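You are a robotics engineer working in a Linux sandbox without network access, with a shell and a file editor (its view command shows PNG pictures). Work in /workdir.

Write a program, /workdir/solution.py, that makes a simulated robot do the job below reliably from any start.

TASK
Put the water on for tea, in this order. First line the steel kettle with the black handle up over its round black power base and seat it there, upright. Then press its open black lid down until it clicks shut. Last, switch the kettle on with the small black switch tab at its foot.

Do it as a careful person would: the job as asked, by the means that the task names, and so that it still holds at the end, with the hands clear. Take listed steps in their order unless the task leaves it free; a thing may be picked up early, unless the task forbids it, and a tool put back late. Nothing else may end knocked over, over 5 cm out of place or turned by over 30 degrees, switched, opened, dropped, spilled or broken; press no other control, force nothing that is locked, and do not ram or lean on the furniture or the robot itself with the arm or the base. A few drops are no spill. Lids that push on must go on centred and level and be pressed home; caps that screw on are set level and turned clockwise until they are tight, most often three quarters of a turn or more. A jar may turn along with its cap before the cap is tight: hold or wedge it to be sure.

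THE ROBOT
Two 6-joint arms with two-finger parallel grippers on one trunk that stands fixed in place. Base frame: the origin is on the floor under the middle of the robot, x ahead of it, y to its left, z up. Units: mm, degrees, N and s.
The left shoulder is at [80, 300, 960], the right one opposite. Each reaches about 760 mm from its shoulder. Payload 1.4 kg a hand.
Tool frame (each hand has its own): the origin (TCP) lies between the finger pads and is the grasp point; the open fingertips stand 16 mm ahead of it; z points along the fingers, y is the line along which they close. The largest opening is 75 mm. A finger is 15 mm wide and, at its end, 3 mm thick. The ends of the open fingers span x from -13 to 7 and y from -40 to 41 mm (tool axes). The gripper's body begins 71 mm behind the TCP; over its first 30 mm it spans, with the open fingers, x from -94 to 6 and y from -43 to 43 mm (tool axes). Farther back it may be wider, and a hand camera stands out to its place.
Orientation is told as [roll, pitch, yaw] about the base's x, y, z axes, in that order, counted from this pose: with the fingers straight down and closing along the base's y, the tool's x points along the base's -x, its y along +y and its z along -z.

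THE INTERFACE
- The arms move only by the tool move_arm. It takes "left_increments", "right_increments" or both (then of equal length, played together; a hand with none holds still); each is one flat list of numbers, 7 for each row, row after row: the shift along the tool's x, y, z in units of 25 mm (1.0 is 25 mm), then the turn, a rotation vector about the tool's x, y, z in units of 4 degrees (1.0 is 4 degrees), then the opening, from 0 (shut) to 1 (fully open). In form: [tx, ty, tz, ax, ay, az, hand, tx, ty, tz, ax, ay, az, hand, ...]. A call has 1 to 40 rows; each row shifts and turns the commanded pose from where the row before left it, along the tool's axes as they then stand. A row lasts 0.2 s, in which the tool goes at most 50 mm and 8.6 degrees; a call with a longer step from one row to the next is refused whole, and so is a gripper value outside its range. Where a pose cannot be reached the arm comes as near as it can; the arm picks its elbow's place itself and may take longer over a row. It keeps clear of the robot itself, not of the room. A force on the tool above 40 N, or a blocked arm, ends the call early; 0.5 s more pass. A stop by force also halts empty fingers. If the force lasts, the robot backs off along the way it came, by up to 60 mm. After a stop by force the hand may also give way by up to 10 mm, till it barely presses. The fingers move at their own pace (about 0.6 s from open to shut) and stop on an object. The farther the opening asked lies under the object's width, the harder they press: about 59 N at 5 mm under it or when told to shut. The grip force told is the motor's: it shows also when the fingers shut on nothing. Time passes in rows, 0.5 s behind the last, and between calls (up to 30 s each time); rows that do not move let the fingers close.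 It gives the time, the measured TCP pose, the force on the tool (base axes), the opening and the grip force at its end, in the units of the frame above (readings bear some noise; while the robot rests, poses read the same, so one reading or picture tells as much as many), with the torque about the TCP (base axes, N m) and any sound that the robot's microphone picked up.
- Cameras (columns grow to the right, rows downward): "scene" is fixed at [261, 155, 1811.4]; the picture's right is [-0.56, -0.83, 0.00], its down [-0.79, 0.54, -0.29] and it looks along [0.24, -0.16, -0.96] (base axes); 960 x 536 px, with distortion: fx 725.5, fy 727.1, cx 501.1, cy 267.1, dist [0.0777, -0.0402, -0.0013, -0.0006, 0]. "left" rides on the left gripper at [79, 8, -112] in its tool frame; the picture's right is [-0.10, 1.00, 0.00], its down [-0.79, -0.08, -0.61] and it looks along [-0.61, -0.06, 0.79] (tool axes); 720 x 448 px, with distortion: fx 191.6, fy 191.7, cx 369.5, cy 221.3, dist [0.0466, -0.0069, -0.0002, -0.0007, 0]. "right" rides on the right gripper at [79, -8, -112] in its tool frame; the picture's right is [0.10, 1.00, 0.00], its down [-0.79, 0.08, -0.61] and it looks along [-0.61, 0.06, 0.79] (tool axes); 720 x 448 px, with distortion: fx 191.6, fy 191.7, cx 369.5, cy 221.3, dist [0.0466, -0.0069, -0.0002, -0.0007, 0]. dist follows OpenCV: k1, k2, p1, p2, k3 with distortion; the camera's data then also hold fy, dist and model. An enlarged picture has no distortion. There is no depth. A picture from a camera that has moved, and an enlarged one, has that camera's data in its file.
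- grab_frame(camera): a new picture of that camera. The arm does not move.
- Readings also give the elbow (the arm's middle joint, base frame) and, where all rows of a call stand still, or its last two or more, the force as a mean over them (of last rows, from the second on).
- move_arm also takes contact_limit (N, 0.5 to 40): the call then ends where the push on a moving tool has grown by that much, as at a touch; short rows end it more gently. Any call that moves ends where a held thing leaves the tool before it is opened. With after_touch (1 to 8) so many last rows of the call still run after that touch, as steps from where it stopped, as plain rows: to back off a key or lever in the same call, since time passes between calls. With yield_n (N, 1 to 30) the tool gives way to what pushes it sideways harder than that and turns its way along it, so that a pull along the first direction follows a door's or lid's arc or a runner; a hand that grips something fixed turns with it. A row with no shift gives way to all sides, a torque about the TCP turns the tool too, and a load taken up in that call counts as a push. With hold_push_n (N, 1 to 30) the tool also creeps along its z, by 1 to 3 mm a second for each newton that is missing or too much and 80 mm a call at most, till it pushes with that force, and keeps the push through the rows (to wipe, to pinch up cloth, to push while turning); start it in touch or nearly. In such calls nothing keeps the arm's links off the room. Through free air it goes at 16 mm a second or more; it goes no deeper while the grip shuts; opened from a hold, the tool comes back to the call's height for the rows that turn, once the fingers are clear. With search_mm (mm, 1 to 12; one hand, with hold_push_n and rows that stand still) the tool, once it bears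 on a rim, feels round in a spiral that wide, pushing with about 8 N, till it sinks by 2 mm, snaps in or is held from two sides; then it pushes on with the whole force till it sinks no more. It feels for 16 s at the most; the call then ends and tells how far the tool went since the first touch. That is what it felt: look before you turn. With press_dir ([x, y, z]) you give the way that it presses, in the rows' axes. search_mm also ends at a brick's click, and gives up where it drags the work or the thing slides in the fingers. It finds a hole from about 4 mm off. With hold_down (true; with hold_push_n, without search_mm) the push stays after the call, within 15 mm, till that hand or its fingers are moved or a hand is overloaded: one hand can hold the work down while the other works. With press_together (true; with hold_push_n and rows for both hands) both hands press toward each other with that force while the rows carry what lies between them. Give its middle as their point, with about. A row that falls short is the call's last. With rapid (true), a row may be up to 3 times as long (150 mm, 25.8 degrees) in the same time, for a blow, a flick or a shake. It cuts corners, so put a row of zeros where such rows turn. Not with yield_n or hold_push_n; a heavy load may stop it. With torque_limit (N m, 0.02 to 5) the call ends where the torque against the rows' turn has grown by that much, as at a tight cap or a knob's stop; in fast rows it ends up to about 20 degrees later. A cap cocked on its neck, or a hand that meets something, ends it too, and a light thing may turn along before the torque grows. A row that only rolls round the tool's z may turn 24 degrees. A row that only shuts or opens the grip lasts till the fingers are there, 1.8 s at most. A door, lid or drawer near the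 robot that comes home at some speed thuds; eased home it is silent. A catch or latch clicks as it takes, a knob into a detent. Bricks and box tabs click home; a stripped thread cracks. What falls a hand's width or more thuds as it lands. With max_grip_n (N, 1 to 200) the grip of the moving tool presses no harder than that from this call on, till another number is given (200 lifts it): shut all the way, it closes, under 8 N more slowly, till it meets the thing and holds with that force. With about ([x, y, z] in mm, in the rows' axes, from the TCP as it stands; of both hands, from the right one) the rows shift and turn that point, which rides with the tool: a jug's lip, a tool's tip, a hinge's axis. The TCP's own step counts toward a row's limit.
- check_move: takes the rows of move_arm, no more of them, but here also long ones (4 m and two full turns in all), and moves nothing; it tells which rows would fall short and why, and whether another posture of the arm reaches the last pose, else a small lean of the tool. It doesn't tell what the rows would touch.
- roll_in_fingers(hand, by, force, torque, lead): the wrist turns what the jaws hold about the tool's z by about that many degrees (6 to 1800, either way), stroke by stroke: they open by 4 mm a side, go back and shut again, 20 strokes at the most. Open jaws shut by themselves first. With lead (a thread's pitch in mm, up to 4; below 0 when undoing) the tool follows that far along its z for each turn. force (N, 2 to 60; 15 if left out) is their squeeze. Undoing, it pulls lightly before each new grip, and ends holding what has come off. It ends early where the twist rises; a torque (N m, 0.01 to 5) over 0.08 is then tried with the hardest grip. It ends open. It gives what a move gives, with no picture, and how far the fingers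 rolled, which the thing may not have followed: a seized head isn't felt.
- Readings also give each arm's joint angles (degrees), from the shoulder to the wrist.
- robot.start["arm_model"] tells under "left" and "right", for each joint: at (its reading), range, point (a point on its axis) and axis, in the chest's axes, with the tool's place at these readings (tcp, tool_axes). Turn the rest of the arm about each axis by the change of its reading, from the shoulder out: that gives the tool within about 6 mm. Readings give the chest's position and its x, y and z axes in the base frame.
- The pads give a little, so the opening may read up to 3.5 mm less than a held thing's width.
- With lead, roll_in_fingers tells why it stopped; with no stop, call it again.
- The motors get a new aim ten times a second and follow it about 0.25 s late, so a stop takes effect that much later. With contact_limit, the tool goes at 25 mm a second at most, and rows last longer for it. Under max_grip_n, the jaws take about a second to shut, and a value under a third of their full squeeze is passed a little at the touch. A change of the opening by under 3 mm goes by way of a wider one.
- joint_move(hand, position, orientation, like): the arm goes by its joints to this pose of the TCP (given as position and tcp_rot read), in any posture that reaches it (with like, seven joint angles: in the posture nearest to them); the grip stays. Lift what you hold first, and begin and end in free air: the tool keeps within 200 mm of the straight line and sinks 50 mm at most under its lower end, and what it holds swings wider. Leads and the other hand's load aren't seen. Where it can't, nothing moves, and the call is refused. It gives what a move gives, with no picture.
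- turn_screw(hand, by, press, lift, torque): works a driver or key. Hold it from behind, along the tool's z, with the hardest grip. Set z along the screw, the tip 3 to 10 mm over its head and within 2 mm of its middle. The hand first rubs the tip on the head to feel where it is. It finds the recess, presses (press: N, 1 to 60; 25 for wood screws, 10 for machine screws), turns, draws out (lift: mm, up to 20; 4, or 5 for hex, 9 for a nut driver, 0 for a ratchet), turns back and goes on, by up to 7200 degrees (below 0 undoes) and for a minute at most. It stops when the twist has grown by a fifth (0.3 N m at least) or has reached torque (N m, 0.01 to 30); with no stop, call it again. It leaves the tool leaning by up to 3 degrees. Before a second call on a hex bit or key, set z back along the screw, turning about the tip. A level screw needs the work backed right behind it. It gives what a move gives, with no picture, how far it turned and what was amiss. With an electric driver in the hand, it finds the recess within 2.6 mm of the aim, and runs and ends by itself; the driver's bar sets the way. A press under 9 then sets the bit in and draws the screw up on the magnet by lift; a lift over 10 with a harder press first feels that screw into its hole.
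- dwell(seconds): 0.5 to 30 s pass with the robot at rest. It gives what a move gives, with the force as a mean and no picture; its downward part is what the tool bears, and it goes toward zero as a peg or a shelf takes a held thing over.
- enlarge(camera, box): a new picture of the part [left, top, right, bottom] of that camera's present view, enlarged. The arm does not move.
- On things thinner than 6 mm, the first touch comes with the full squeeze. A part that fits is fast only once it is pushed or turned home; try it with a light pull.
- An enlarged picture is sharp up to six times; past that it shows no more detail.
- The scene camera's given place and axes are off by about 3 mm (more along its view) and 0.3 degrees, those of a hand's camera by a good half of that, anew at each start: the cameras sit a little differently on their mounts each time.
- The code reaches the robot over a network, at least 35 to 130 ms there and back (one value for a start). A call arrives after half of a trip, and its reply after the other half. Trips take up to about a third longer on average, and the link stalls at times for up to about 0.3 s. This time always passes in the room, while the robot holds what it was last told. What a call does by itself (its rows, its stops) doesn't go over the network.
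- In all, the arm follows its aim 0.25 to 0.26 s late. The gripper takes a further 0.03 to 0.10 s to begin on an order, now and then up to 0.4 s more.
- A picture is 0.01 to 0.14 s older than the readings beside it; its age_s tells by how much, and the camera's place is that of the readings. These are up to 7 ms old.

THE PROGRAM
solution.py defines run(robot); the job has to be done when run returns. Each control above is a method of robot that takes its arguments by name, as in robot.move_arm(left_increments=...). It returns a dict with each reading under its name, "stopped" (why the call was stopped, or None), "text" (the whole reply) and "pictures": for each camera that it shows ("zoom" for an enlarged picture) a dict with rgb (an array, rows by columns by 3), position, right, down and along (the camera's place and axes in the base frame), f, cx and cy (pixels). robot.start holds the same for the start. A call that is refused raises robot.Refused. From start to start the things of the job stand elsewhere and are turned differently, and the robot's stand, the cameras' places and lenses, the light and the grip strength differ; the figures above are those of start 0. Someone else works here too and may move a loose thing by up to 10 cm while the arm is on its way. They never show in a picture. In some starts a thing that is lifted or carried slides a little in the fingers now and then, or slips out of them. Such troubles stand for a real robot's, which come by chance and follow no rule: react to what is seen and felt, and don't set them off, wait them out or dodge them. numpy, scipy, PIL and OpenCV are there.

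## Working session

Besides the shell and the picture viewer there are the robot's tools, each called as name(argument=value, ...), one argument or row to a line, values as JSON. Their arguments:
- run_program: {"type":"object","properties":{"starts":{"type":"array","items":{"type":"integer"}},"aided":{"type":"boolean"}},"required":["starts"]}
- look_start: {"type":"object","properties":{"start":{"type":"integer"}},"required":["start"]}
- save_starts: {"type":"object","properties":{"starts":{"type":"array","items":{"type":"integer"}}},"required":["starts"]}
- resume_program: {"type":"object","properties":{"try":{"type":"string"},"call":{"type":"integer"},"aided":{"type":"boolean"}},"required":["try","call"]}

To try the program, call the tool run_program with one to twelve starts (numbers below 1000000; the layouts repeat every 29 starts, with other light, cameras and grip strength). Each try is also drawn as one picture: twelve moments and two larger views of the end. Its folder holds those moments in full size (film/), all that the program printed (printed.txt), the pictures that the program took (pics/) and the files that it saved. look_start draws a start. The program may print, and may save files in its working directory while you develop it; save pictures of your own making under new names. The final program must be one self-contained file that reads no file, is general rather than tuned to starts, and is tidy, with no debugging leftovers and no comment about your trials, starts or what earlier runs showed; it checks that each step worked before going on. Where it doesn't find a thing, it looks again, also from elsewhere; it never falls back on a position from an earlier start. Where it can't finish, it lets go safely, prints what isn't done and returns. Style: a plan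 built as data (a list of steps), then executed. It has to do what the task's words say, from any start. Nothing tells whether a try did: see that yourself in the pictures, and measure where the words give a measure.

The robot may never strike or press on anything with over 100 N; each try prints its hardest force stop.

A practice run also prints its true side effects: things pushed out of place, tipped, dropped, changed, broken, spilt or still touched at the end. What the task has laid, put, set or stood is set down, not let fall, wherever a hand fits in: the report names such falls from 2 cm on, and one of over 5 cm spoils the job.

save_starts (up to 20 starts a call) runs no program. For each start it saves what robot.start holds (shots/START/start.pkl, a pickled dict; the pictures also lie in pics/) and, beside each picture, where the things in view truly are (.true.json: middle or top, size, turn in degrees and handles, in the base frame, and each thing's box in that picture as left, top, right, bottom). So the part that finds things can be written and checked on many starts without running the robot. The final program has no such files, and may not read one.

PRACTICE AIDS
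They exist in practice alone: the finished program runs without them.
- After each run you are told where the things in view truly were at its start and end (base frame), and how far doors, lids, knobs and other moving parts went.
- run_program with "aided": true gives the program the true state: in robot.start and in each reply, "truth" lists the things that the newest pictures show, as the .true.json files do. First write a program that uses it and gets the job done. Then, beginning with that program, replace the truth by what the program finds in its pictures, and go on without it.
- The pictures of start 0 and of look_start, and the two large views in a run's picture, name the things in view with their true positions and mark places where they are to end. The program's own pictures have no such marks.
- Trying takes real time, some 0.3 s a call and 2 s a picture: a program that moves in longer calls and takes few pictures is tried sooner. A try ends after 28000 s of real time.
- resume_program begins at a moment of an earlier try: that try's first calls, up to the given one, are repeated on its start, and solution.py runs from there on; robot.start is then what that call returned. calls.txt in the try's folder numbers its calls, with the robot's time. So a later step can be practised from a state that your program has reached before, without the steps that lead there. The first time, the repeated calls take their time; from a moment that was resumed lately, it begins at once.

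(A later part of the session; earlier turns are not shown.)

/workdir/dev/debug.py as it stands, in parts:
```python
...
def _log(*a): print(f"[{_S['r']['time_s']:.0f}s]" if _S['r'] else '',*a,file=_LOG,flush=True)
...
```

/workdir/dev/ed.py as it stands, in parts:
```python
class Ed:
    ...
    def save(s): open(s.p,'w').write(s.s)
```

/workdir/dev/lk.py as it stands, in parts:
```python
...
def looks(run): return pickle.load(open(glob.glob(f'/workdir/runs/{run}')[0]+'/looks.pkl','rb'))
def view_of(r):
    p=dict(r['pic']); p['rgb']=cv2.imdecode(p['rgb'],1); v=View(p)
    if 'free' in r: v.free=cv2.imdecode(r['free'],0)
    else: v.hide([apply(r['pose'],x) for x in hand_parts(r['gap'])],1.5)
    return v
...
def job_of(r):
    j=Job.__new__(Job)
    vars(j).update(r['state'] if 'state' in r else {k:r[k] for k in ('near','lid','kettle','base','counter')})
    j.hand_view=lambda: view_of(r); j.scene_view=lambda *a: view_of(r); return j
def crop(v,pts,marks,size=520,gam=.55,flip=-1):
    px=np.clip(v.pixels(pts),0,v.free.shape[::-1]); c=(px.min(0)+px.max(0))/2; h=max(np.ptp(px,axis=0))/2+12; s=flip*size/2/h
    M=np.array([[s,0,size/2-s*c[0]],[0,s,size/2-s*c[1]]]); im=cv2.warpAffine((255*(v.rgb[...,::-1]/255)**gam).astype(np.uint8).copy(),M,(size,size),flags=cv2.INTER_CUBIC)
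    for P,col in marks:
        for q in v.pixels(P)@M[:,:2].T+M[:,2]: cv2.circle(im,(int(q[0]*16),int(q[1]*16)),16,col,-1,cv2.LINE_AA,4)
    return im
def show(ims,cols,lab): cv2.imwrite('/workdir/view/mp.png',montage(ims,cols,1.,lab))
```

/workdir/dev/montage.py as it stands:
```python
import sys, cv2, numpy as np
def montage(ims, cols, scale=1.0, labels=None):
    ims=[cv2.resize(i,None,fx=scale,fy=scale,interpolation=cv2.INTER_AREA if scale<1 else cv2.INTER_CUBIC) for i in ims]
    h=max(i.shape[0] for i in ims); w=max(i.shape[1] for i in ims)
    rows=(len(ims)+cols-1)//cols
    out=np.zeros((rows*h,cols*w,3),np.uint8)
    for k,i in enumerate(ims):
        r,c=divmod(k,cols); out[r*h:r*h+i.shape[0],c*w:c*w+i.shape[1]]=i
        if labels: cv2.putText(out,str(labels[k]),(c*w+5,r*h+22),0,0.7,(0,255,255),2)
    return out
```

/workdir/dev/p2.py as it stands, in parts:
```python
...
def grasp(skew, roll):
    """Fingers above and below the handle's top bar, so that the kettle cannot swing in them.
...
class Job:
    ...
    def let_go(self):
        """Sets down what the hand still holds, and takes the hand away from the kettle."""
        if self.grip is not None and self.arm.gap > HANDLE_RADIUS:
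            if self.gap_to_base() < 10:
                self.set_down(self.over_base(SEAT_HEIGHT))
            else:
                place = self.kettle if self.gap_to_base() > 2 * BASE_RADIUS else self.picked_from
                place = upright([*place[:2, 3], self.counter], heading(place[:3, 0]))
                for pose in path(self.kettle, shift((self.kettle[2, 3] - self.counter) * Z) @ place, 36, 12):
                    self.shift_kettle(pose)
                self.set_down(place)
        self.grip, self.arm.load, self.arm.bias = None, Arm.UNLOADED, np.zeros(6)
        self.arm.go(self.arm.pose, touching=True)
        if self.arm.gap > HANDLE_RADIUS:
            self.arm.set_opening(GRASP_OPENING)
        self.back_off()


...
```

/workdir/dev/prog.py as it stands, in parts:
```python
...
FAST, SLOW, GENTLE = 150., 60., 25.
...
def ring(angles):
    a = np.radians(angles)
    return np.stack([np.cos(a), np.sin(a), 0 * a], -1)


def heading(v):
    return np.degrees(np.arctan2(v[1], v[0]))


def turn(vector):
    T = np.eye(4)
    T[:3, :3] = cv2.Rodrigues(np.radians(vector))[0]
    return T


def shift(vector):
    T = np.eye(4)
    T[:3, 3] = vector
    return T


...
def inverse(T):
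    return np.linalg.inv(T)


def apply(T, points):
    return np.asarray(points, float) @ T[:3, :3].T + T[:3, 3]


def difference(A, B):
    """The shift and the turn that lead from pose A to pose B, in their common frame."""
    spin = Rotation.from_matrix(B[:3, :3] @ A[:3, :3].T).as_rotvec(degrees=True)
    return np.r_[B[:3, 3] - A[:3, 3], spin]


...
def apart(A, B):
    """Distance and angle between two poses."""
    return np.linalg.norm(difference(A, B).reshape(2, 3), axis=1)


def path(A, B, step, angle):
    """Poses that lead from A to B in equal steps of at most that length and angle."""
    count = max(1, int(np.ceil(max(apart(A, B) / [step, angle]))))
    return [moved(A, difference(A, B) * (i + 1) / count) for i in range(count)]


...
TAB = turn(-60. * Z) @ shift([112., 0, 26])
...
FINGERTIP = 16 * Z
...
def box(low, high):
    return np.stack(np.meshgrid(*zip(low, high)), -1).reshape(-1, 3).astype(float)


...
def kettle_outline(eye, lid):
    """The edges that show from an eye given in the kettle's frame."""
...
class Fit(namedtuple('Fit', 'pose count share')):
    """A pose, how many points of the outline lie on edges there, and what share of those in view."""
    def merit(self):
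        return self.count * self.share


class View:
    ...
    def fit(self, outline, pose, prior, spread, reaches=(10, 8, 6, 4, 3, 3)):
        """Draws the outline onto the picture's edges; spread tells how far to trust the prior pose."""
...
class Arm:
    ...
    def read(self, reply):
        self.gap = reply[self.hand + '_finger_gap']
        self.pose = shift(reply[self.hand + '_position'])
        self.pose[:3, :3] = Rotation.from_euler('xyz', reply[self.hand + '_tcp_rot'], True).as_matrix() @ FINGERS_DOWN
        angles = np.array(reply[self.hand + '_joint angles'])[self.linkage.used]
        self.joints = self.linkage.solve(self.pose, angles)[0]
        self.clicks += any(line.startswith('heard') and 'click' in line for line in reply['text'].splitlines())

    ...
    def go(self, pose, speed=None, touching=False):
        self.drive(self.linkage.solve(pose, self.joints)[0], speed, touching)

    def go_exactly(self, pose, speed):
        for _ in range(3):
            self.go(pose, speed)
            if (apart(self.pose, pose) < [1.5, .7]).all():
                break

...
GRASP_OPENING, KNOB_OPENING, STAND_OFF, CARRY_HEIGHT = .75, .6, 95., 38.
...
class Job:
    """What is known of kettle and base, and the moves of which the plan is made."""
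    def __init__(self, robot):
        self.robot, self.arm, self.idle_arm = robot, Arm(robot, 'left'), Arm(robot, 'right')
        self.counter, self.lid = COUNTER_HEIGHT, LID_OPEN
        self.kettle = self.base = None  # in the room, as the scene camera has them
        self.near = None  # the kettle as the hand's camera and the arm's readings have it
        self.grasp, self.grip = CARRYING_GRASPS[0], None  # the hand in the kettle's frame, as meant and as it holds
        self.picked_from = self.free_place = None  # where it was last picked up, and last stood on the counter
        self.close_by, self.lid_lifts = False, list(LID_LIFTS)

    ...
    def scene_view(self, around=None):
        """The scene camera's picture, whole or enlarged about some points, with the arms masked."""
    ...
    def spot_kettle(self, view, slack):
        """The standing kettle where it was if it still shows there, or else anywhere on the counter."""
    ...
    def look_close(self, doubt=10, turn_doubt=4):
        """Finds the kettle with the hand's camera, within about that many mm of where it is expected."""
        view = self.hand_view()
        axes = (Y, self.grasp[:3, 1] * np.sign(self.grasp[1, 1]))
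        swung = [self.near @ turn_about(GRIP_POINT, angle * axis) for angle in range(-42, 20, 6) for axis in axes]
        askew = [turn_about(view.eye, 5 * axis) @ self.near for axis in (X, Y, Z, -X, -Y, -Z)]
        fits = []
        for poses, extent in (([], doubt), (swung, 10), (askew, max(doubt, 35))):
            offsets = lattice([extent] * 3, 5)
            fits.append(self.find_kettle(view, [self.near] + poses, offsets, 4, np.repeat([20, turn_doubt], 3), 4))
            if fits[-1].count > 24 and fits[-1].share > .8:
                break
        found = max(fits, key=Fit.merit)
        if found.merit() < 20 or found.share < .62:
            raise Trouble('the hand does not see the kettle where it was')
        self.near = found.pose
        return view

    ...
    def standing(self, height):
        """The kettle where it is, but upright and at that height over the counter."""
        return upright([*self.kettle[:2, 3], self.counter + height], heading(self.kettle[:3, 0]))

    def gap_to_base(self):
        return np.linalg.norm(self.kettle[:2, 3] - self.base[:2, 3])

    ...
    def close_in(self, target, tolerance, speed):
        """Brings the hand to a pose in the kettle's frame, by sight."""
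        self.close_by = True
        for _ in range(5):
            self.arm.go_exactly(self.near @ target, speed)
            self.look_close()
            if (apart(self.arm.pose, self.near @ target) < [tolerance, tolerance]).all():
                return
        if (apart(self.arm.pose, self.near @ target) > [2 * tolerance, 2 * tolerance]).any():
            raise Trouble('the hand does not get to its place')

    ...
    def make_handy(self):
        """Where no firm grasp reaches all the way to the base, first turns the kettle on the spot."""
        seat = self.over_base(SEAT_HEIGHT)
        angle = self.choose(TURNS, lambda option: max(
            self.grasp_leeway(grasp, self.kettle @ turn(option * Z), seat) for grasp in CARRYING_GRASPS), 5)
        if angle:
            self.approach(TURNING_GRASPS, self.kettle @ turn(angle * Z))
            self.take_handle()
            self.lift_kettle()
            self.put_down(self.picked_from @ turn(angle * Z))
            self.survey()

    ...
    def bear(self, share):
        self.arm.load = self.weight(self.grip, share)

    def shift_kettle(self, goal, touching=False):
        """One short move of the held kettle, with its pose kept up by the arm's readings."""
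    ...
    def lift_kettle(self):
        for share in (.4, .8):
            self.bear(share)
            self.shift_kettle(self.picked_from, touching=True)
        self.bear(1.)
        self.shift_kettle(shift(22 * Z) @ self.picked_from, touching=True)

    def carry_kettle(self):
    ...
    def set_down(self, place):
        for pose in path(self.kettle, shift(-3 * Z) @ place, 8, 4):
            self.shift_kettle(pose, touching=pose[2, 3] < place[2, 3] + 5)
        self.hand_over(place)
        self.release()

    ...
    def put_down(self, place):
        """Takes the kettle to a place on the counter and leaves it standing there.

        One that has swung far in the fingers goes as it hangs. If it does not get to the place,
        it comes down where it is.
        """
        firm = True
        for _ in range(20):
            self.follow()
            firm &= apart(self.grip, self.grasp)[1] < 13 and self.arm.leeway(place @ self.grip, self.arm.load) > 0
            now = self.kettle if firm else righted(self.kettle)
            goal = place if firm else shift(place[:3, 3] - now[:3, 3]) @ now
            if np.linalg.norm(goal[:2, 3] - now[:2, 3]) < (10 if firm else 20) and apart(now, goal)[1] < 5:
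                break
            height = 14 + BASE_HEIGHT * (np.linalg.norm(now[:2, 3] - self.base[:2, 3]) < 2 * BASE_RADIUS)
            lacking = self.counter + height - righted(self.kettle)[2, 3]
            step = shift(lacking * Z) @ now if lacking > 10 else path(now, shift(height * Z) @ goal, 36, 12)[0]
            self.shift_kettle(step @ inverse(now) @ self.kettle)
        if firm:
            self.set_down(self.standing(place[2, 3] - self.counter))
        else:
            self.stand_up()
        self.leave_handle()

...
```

```bash
cd /workdir; cat dev/t30.py; cat dev/lib.py | head -60
```

```text
import sys,time; sys.path.insert(0,'/workdir/dev')
from lk import *
class A: pass
def truthK(r): return lib.kettle_pose6(r['T'])
L=looks('048_start68')
_fk=Job.find_kettle
F=[]
def f(j,*a):
    r=_fk(j,*a); F.append(f'K{r.count}/{r.share:.2f}/{j.lid:.0f}'); return r
Job.find_kettle=f
for r in L:
    if not (113<=r['t']<=155 or 239<=r['t']<=283): continue
    j=job_of(r); F.clear(); t=time.process_time()
    if r['kind']=='hand_view' and r['by']=='look_close':
        try: j.look_close(); g=inverse(j.near)@r['pose']; s=f"slid {difference(j.grasp,g)}"
        except Trouble: s='lost'
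    elif r['by']=='look_over':
        j.look_over(); s=f"err {difference(truthK(r),j.kettle)}"
    else: continue
    print(r['t'],r['by'],*F,s,'%.1fs'%(time.process_time()-t))
import numpy as np, cv2, pickle, json
from scipy.spatial.transform import Rotation as Rot
from scipy.optimize import least_squares
np.set_printoptions(precision=1, suppress=True, linewidth=160)
DOWN=np.diag([-1.,1,-1]); Z=np.array([0,0,1.])
def rot(v): return Rot.from_rotvec(np.asarray(v,float),degrees=True).as_matrix()
def rotvec(R): return Rot.from_matrix(R).as_rotvec(degrees=True)
def pose(R,p):
    T=np.eye(4);T[:3,:3]=R;T[:3,3]=p;return T
def inv(T): return pose(T[:3,:3].T,-T[:3,:3].T@T[:3,3])
def app(T,p): return np.asarray(p,float)@T[:3,:3].T+T[:3,3]
def read_pose(r,h): return pose(Rot.from_euler('xyz',r[h+'_tcp_rot'],degrees=True).as_matrix()@DOWN,r[h+'_position'])
def aim(heading,dip,roll=0):
    "fingers point along heading, dip degrees under the horizontal"
    return rot([0,0,heading])@rot([0,dip-90,0])@DOWN@rot([0,0,roll])
class Kin:
    def __init__(s,start,h):
        m=start['arm_model'][h]; k=[0,1,3,4,5,6]; s.k=k
        s.at=np.array(m['at'])[k]; s.range=np.array(m['range'])[k]
        c=np.array(start['chest position'])
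        s.pt=np.array(m['point'])[k]+c; s.ax=np.array(m['axis'])[k]; s.ax/=np.linalg.norm(s.ax,axis=1)[:,None]
        u,_,v=np.linalg.svd(np.array(m['tool_axes']).T)
        s.T0=pose(u@v,np.array(m['tcp'])+c)
    def fk(s,q,full=False):
        T=np.eye(4);P=[];A=[]
        for a,p,d in zip(s.ax,s.pt,q-s.at):
            P.append(app(T,p));A.append(T[:3,:3]@a)
            R=cv2.Rodrigues(a*np.radians(d))[0]; T=T@pose(R,p-R@p)
        T=T@s.T0
        return (T,np.array(P),np.array(A)) if full else T
    def ik(s,T,q=None):
        q=s.at.copy() if q is None else q.copy()
        for it in range(80):
            F,P,A=s.fk(q,True)
            e=np.r_[T[:3,3]-F[:3,3],200*cv2.Rodrigues(T[:3,:3]@F[:3,:3].T)[0].ravel()]
            if np.linalg.norm(e)<0.1: break
            J=np.vstack([np.cross(A,F[:3,3]-P).T,200*A.T])
            dq=np.degrees(np.linalg.solve(J.T@J+100*np.eye(6),J.T@e))
            dq*=min(1,20/np.abs(dq).max())
            q=np.clip(q+dq,s.range[:,0],s.range[:,1])
        return q,np.linalg.norm(e)
    def margin(s,q): return np.minimum(q-s.range[:,0],s.range[:,1]-q)
def truth(things):
    T={}
    for t in things: T[t['name']+('_top' if 'top' in t else '')]=t
    return T
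def shot_truth(i):
    L=[]
    for c in ['left','right','scene']: L+=json.load(open(f'/workdir/shots/{i}/pics/000_{c}.true.json'))['things']
    return truth(L)
def kettle_pose(T):
    k=T['kettle']; R=rot([0,0,k['yaw']]); return pose(R,np.array(k['centre'])-R@[31.5,0,98])
def project(pic,P):
    P=np.asarray(P,float); d=P-np.asarray(pic['position'])
    x,y,z=d@np.asarray(pic['right']),d@np.asarray(pic['down']),d@np.asarray(pic['along'])
    x=x/z;y=y/z
    if 'dist' in pic:
        k1,k2,p1,p2,k3=pic['dist']; r=x*x+y*y; g=1+r*(k1+r*(k2+r*k3))
        x,y=x*g+2*p1*x*y+p2*(r+2*x*x),y*g+p1*(r+2*y*y)+2*p2*x*y
    return np.stack([pic['cx']+pic['f']*x,pic['cy']+pic.get('fy',pic['f'])*y],-1)
```

```bash
cd /workdir; cat > dev/t33.py <<'E'
import sys,time; sys.path.insert(0,'/workdir/dev')
from lk import *
L=looks('052_start70')
ims=[];lab=[]
for r in L:
    if r['kind']=='hand_view' and 94<=r['t']<=150:
        j=job_of(r); v=view_of(r); before=j.near.copy()
        try: j.look_close()
        except Trouble: print('lost')
        H=inverse(j.near)@r['pose']; print(r['t'],r['by'],'change',difference(before,j.near),'tip in TAB',apply(inverse(TAB)@H,FINGERTIP))
        rows=kettle_outline(apply(inverse(j.near),v.eye),0)
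        ims.append(crop(v,apply(j.near,box([-80,-120,0],[130,80,200])),[(apply(j.near,rows[:,:3]),(0,255,0))],size=480)); lab.append(str(r['t']))
show(ims[:9],3,lab[:9])
E
python3 dev/t33.py
```

```text
94.5 look_close change [-1.8 16.2  0.5  1.1 -1.1  1. ] tip in TAB [45.6 10.4 95.4]
97.6 look_close change [ 4.1  0.2  7.4 -1.3 -6.1  1.5] tip in TAB [ 7.6 -3.4 41.5]
107.5 look_close change [-3.  -0.5 -4.8  1.3  4.6 -1.5] tip in TAB [10.6  1.5 31.3]
108.9 look_close change [ 4.1  1.2  5.5 -1.2 -5.7  2. ] tip in TAB [ 8.1 -1.4 41.9]
120.8 look_close change [-6.2  1.3 -5.2  1.9  7.1 -1.7] tip in TAB [ 9.5  2.6 23.2]
123.9 look_close change [ 7.8  1.   5.1 -2.1 -7.5  2.1] tip in TAB [ 7.6 -0.9 48.5]
134.5 look_close change [11.3  6.  10.4 -2.9 -2.8  3.4] tip in TAB [ 63.4   5.5 116.9]
137.3 look_close change [-3.2  0.6 -2.   1.2  3.1 -0.2] tip in TAB [59.   0.6 87.6]
141.2 look_close change [-2.3 -3.2  1.9 -0.1 -0.6 -0.8] tip in TAB [ 8.7 -1.7 34.6]
143.6 look_close change [ 0.   0.8  0.2 -0.2 -0.6  0.2] tip in TAB [ 2.9  0.2 12.1]
147.6 look_close change [-2.   1.5  5.6 -0.5 -2.6  0.8] tip in TAB [-0.3 -0.5 20.6]
```

View /workdir/view/mp.png

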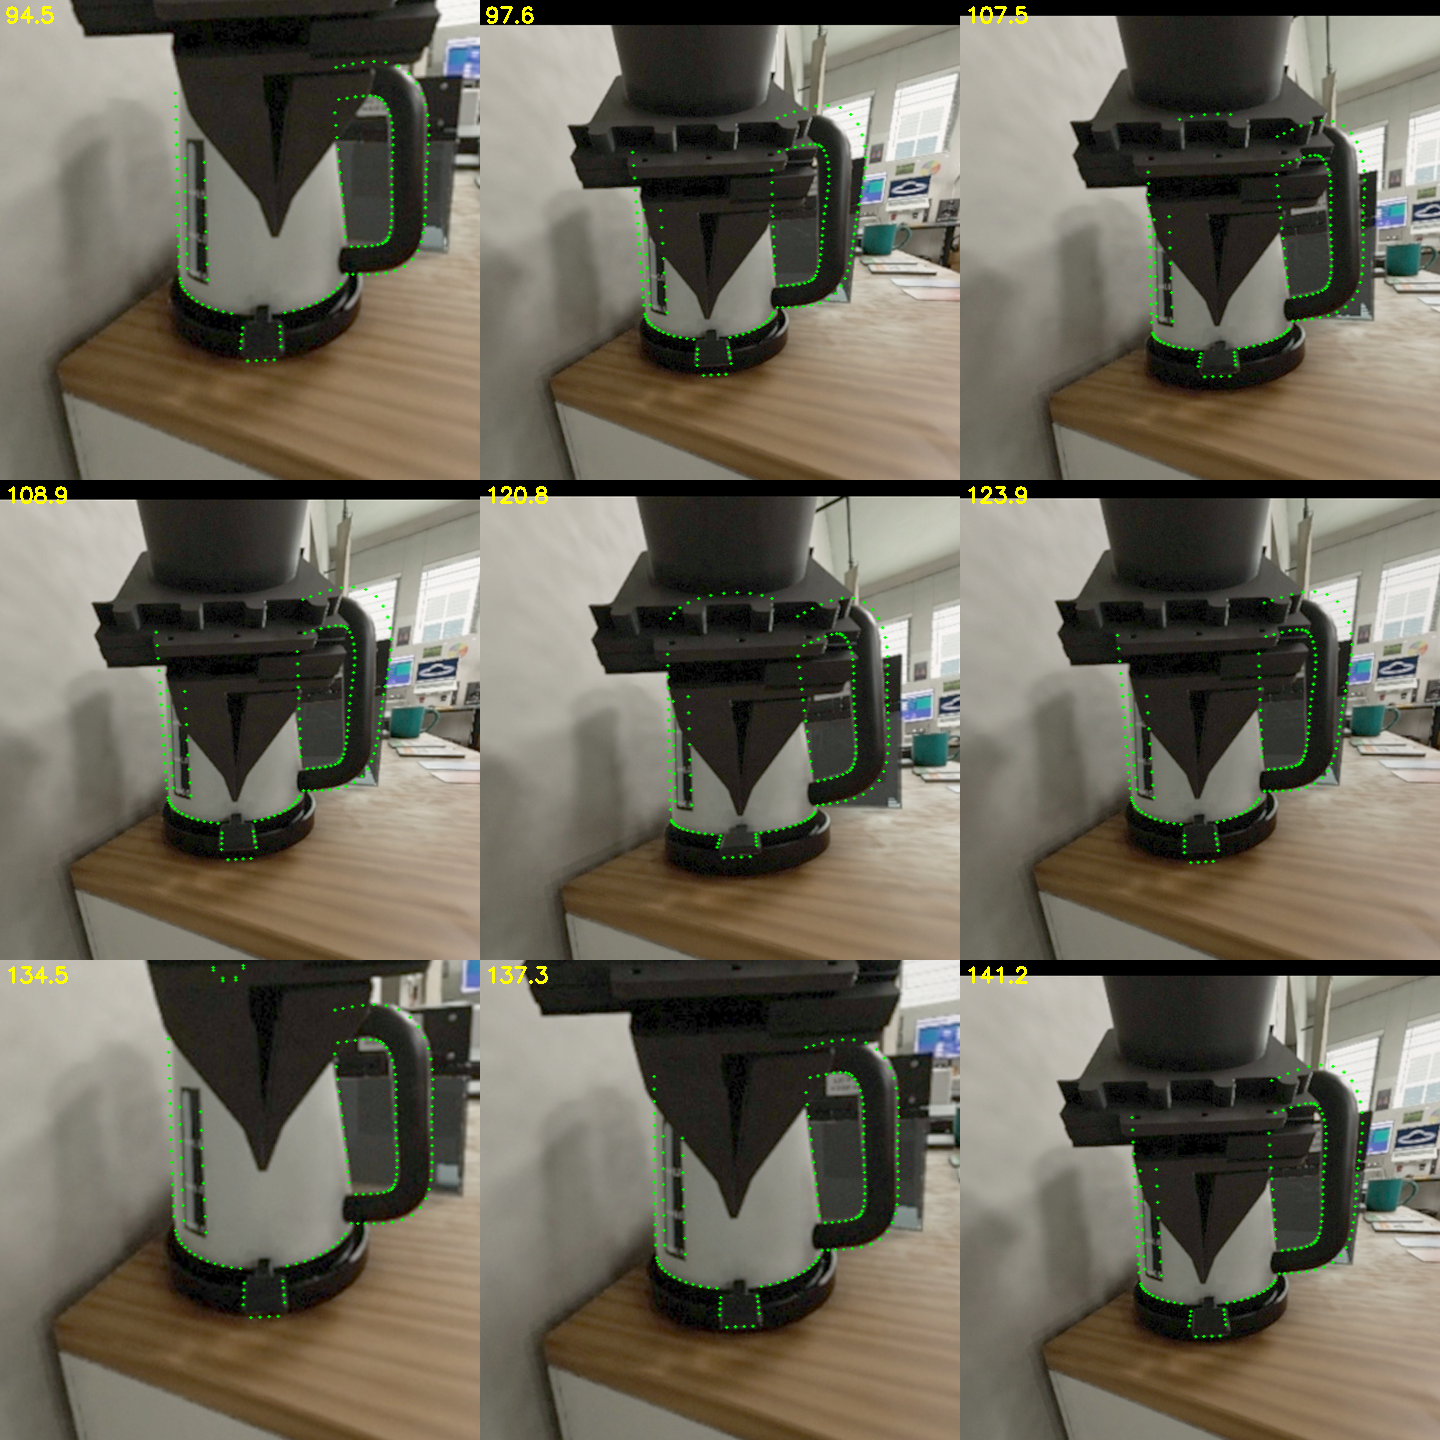

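```bash
cd /workdir; cat > dev/t34.py <<'E'
import sys,time; sys.path.insert(0,'/workdir/dev')
from lk import *
from multiprocessing import Pool
import os
cv2.setNumThreads(1)
_fk=Job.find_kettle
F=[]
def f(j,*a):
    r=_fk(j,*a); F.append((r.count,r.share)); return r
Job.find_kettle=f
def one(d):
    L=pickle.load(open(d+'/looks.pkl','rb'))
    S=[r for r in L if r['kind']=='hand_view' and r['state']['lid']==0 and (inverse(r['state']['near'])@r['pose'])[2,3]<200]
    out=[]
    for td in (4,1,.5):
        near=None; s=''
        for r in S[:5]:
            j=job_of(r); F.clear()
            if near is not None: j.near=near
            before=j.near.copy()
            try: j.look_close(35) if near is None else j.look_close(turn_doubt=td)
            except Trouble: s+=' lost'
            near=j.near; b=max(F,key=lambda x:x[0]*x[1])
            s+=f" |{b[0]}/{b[1]:.2f} {apart(before,near)[1]:.1f}d {apply(inverse(TAB)@inverse(near)@r['pose'],FINGERTIP).round().astype(int)}"
        out.append(f'{d[-11:]} {td:3}'+s)
    return '\n'.join(out)
print(os.cpu_count())
with Pool(8) as p:
    for s in p.map(one,sorted(glob.glob('/workdir/runs/052_*'))): print(s)
E
OMP_NUM_THREADS=1 OPENBLAS_NUM_THREADS=1 python3 dev/t34.py
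```

```text
2
052_start70   4 |90/0.90 1.8d [46 10 95] |61/0.77 5.6d [ 7 -3 40] |56/0.85 4.1d [11  1 33] |62/0.78 5.8d [ 9 -1 44] |55/0.87 7.5d [10  3 23]
052_start70   1 |90/0.90 1.8d [46 10 95] |57/0.77 1.2d [ 4  0 30] |61/0.88 0.7d [10  2 31] |56/0.80 1.0d [ 4  2 31] |51/0.80 4.4d [ 9 -3 23]
052_start70 0.5 |90/0.90 1.8d [46 10 95] |55/0.80 0.3d [ 3 -2 30] |60/0.88 0.3d [10  1 31] |55/0.82 6.0d [ 13 -11  37] |54/0.86 5.2d [10  2 24]
052_start71   4 |90/0.84 3.9d [49 15 89] |80/0.94 1.1d [12 -3 37] |72/0.88 0.5d [ 1  0 14] |70/0.82 1.2d [ 2 -2 19]
052_start71   1 |90/0.84 3.9d [49 15 89] |79/0.94 0.7d [12 -3 37] |72/0.88 0.4d [ 1  0 14] |72/0.85 0.2d [ 3  0 20]
052_start71 0.5 |90/0.84 3.9d [49 15 89] |77/0.93 0.1d [12 -4 37] |71/0.88 0.4d [ 1  0 14] |69/0.81 0.1d [ 3  0 20]
052_start72   4 |99/0.92 1.4d [45  7 95] |73/0.89 2.8d [11 -1 35] |75/0.94 0.3d [ 4 -1 13] |74/0.90 0.5d [ 3 -1 20]
052_start72   1 |99/0.92 1.4d [45  7 95] |72/0.92 1.3d [11 -1 37] |74/0.94 1.1d [ 4 -1 14] |75/0.93 0.3d [ 4 -1 21]
052_start72 0.5 |99/0.92 1.4d [45  7 95] |71/0.89 0.3d [12 -2 39] |71/0.92 0.4d [ 6 -1 17] |72/0.91 0.4d [ 5 -1 23]
052_start73   4 |85/0.89 1.1d [41  6 91] |74/0.91 1.2d [11 -1 38] |68/0.89 0.2d [ 1 -1 14] |65/0.88 1.0d [ 3 -1 20]
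052_start73   1 |85/0.89 1.1d [41  6 91] |75/0.93 0.7d [11 -2 39] |68/0.89 0.3d [ 1 -1 14] |66/0.88 0.6d [ 3  0 20]
052_start73 0.5 |85/0.89 1.1d [41  6 91] |71/0.92 0.1d [11 -3 39] |66/0.90 0.2d [ 1 -2 14] |67/0.88 0.2d [ 3  0 20]
052_start74   4 |89/1.00 1.2d [55  5 88] |73/0.95 0.5d [13  0 36] |73/0.92 0.3d [ 3 -1 13] |68/0.91 0.3d [ 2  1 22]
052_start74   1 |89/1.00 1.2d [55  5 88] |73/0.95 0.3d [13  0 37] |73/0.92 0.2d [ 3 -1 13] |70/0.92 0.3d [ 2  1 22]
052_start74 0.5 |89/1.00 1.2d [55  5 88] |73/0.95 0.2d [13  0 37] |71/0.92 0.2d [ 3 -1 13] |70/0.91 0.1d [ 2  0 22]
052_start75   4 |85/0.96 0.7d [59 -3 89] |68/0.94 0.9d [14  3 34] |74/0.82 7.7d [ 6 -1 45] |63/0.86 4.9d [12  0 31] |69/0.79 9.1d [10 -5 49]
052_start75   1 |85/0.96 0.7d [59 -3 89] |69/0.95 0.7d [14  3 34] |69/0.90 0.5d [ 7  1 35] |62/0.85 0.2d [11  0 27] |70/0.93 0.3d [13 -2 33]
052_start75 0.5 |85/0.96 0.7d [59 -3 89] |68/0.94 0.3d [14  2 34] |70/0.93 0.3d [ 8  0 36] |62/0.86 0.3d [14  0 28] |69/0.93 0.1d [13 -2 33]
052_start76   4 |99/0.97 1.7d [61 -1 94] |78/0.92 0.9d [14 -1 33] |77/0.94 0.4d [ 4  2 12] |70/0.89 0.5d [ 4 -2 18]
052_start76   1 |99/0.97 1.7d [61 -1 94] |77/0.91 0.7d [14 -1 33] |76/0.94 0.4d [ 5  2 12] |70/0.88 0.3d [ 4 -1 18]
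052_start76 0.5 |99/0.97 1.7d [61 -1 94] |75/0.89 0.4d [14 -1 34] |74/0.93 0.3d [ 5  2 13] |72/0.88 0.2d [ 5 -1 19]
052_start77   4 |95/0.91 2.4d [39  6 95] |75/0.91 3.9d [ 9  1 35] |73/0.90 0.2d [ 2  0 14] |66/0.86 1.5d [ 4 -2 20]
052_start77   1 |95/0.91 2.4d [39  6 95] |69/0.86 1.5d [ 9  1 39] |71/0.90 1.2d [ 3 -1 16] |67/0.84 0.8d [ 5  0 21]
052_start77 0.5 |95/0.91 2.4d [39  6 95] |68/0.84 0.5d [ 9  0 40] |65/0.81 0.3d [ 4 -1 19] |66/0.81 0.3d [ 6  0 25]
052_start87   4 |94/0.94 2.7d [51  9 86] |82/0.92 1.0d [10  1 36] |74/0.89 0.3d [ 4  0 12] |72/0.90 1.4d [ 3 -3 24]
052_start87   1 |94/0.94 2.7d [51  9 86] |81/0.92 0.6d [10  1 37] |75/0.89 0.4d [ 4  0 12] |73/0.89 0.7d [ 3 -2 24]
052_start87 0.5 |94/0.94 2.7d [51  9 86] |78/0.93 0.1d [10  0 37] |73/0.89 0.4d [ 4 -1 12] |73/0.87 0.3d [ 4 -1 25]
052_start88   4 |98/0.97 3.0d [ 54  -9 107] |71/0.89 1.4d [16  4 30] |73/0.95 1.7d [13  2 34] |72/0.90 0.3d [ 4 -2 13] |73/0.91 0.9d [ 5 -1 18]
052_start88   1 |98/0.97 3.0d [ 54  -9 107] |73/0.89 1.1d [15  4 29] |73/0.95 0.7d [13  2 35] |73/0.91 0.4d [ 4 -2 13] |71/0.93 0.4d [ 5 -3 18]
052_start88 0.5 |98/0.97 3.0d [ 54  -9 107] |74/0.90 0.6d [15  3 28] |73/0.95 0.3d [13  1 35] |73/0.92 0.4d [ 5 -3 14] |70/0.90 0.2d [ 5 -3 19]
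052_start89   4 |88/0.95 1.1d [54 -2 92] |73/0.91 0.9d [12  2 35] |73/0.94 0.5d [ 2  0 13] |72/0.89 0.4d [ 3  0 18]
052_start89   1 |88/0.95 1.1d [54 -2 92] |73/0.91 0.8d [12  2 35] |73/0.94 0.4d [ 2  0 13] |72/0.89 0.3d [ 3  0 18]
052_start89 0.5 |88/0.95 1.1d [54 -2 92] |74/0.93 0.4d [12  1 35] |72/0.94 0.4d [ 2  0 13] |72/0.90 0.1d [ 3  0 18]
052_start90   4 |86/1.00 1.3d [56 11 76] |75/1.00 1.0d [14  2 33] |76/1.00 0.2d [10  2 35] |72/0.96 0.6d [ 3  1 12] |69/0.99 0.3d [ 2  1 20]
052_start90   1 |86/1.00 1.3d [56 11 76] |75/1.00 0.6d [14  2 33] |77/1.00 0.3d [10  1 36] |72/0.96 0.2d [ 3  1 11] |71/0.99 0.1d [ 2  1 20]
052_start90 0.5 |86/1.00 1.3d [56 11 76] |76/1.00 0.3d [14  2 34] |78/1.00 0.3d [10  1 36] |72/0.95 0.1d [ 3  1 12] |72/0.99 0.1d [ 2  1 20]
```

```bash
cd /workdir; python3 - <<'E'
import sys; sys.path.insert(0,'dev'); from ed import Ed
e=Ed()
e.rep("""        found = max(fits, key=Fit.merit)
        if found.merit() < 20 or found.share < .62:""","""        found = max(fits, key=lambda fit: fit.merit() * (1.2 if fit is fits[0] else 1))
        if found.merit() < 20 or found.share < .62:""")
e.rep("""            self.arm.go_exactly(self.near @ target, speed)
            self.look_close()
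""","""            self.arm.go_exactly(self.near @ target, speed)
            self.look_close(turn_doubt=1)
""")
e.rep("""        self.picked_from = self.free_place = None  # where it was last picked up, and last stood on the counter
""","""        self.free_place = None  # where it last stood on the counter, clear of the base
""")
e.rep("self.put_down(self.picked_from @ turn(angle * Z))","self.put_down(self.free_place @ turn(angle * Z))")
e.rep("""        self.look_close()
        self.grip, self.picked_from = inverse(self.near) @ self.arm.pose, self.kettle
""","""        self.look_close()
        seen = self.spot_kettle(self.scene_view(), 1)
        self.kettle, self.grip = self.kettle if seen is None else seen, inverse(self.near) @ self.arm.pose
""")
e.rep("""        for share in (.4, .8):
            self.bear(share)
            self.shift_kettle(self.picked_from, touching=True)
        self.bear(1.)
        self.shift_kettle(shift(22 * Z) @ self.picked_from, touching=True)
""","""        place = self.kettle
        for share, height in ((.4, 0), (.8, 0), (1., 22)):
            self.bear(share)
            self.shift_kettle(shift(height * Z) @ place, touching=True)
""")
e.rep("self.set_down(self.standing(place[2, 3] - self.counter))","self.set_down(self.standing(0.))")
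e.save()
E
grep -n picked_from dev/*.py
cat > dev/exp5.py <<'E'

# experiment: falsify what the program believes, as if someone had moved the kettle or the base
_Y=dict(kind=None,done=False)
def _kind(j):
    if _Y['kind'] is None:
        s=int(abs(j.robot.start['left_position'][0]*1000+j.robot.start['right_position'][1]*770)); _Y['rng']=np.random.default_rng(s)
        _Y['kind']=int(open('/workdir/dev/kinds.txt').read().split()[s%len(open('/workdir/dev/kinds.txt').read().split())]); _log('KIND',_Y['kind'])
    return None if _Y['done'] else _Y['kind']
def _fake(j,what,direction,size,yaw=0):
    T=getattr(j,what); setattr(j,what,shift(size*ring(direction))@T@turn(yaw*Z)); _Y['done']=True; _log('FAKED',what,round(direction),round(size),round(yaw))
_so=Job.swing_over
def _s2(j,pose,room):
    g=_so(j,pose,room)
    if _kind(j)==1 and sys._getframe(1).f_code.co_name=='approach':
        _fake(j,'kettle',_Y['rng'].uniform(0,360),90,20)
    return g
Job.swing_over=_s2
_ap=Job.approach
def _a2(j,*a):
    _ap(j,*a)
    if _kind(j)==2:
        _fake(j,'kettle',heading((j.kettle@j.grasp)[:3,2])+180+_Y['rng'].uniform(-90,90),_Y['rng'].uniform(30,100),_Y['rng'].uniform(-15,15))
        j.arm.go(j.kettle@j.grasp@shift(-STAND_OFF*Z),FAST)
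Job.approach=_a2
_sb=Job.sees_base
def _b2(j,*a):
    r=_sb(j,*a); k=_kind(j)
    if k==3: _fake(j,'base',_Y['rng'].uniform(0,360),95)
    if k==4 and j.gap_to_base()<60: _fake(j,'base',_Y['rng'].uniform(130,260),90); _Y['blind']=4
    return r
Job.sees_base=_b2
_sb2=Job.sees_base
def _b3(j,*a):
    if _Y.get('blind'):
        _Y['blind']-=1; return False
    return _sb2(j,*a)
Job.sees_base=_b3
E
echo 2 4 2 3 1 2 4 > dev/kinds.txt; cat dev/prog.py dev/debug.py dev/exp5.py > solution.py
```

```text
dev/exp1.py:10:            j.approach_handle(); j.take_handle(); home=j.picked_from=HOME.setdefault(0,j.picked_from); j.lift_kettle(); j.watch()
dev/exp4.py:15:    home=[l for l in _LOOKS if l['state']['picked_from'] is not None][0]['state']['picked_from']
dev/p2.py:177:        self.grasp = self.grip = self.picked_from = None  # grip: the hand in the held kettle's frame
dev/p2.py:386:        self.grip, self.picked_from = inverse(self.near) @ self.arm.pose, self.kettle
dev/p2.py:413:            self.shift_kettle(self.picked_from, touching=True)
dev/p2.py:415:        self.shift_kettle(shift(14 * Z) @ self.picked_from, touching=True)
dev/p2.py:533:                place = self.kettle if self.gap_to_base() > 2 * BASE_RADIUS else self.picked_from
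dev/prog_v1.py:582:        self.grasp = self.grip = self.picked_from = None  # grip: the hand in the held kettle's frame
dev/prog_v1.py:798:        self.grip, self.picked_from = inverse(self.near) @ self.arm.pose, self.kettle
dev/prog_v1.py:831:            self.shift_kettle(self.picked_from, touching=True)
dev/prog_v1.py:833:        self.shift_kettle(shift(22 * Z) @ self.picked_from, touching=True)
dev/prog_v1.py:954:            place = self.picked_from
dev/prog_v2.py:600:        self.grasp = self.grip = self.picked_from = None  # grip: the hand in the held kettle's frame
dev/prog_v2.py:834:            self.put_down(self.picked_from @ turn(angle * Z))
dev/prog_v2.py:860:        self.grip, self.picked_from = inverse(self.near) @ self.arm.pose, self.kettle
dev/prog_v2.py:890:            self.shift_kettle(self.picked_from, touching=True)
dev/prog_v2.py:892:        self.shift_kettle(shift(22 * Z) @ self.picked_from, touching=True)
dev/prog_v2.py:1032:                self.put_down(self.picked_from)
dev/prog_v3.py:608:        self.picked_from = None
dev/prog_v3.py:842:            self.put_down(self.picked_from @ turn(angle * Z))
dev/prog_v3.py:868:        self.grip, self.picked_from = inverse(self.near) @ self.arm.pose, self.kettle
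dev/prog_v3.py:898:            self.shift_kettle(self.picked_from, touching=True)
dev/prog_v3.py:900:        self.shift_kettle(shift(22 * Z) @ self.picked_from, touching=True)
dev/prog_v3.py:1075:                self.put_down(self.picked_from)
dev/prog_v4.py:629:        self.picked_from = None
dev/prog_v4.py:863:            self.put_down(self.picked_from @ turn(angle * Z))
dev/prog_v4.py:889:        self.grip, self.picked_from = inverse(self.near) @ self.arm.pose, self.kettle
dev/prog_v4.py:919:            self.shift_kettle(self.picked_from, touching=True)
dev/prog_v4.py:921:        self.shift_kettle(shift(22 * Z) @ self.picked_from, touching=True)
dev/prog_v4.py:1094:                self.put_down(self.picked_from)
dev/prog_v5.py:635:        self.picked_from = self.free_place = None  # where it was last picked up, and last stood on the counter
dev/prog_v5.py:888:            self.put_down(self.picked_from @ turn(angle * Z))
dev/prog_v5.py:914:        self.grip, self.picked_from = inverse(self.near) @ self.arm.pose, self.kettle
dev/prog_v5.py:946:            self.shift_kettle(self.picked_from, touching=True)
dev/prog_v5.py:948:        self.shift_kettle(shift(22 * Z) @ self.picked_from, touching=True)
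```

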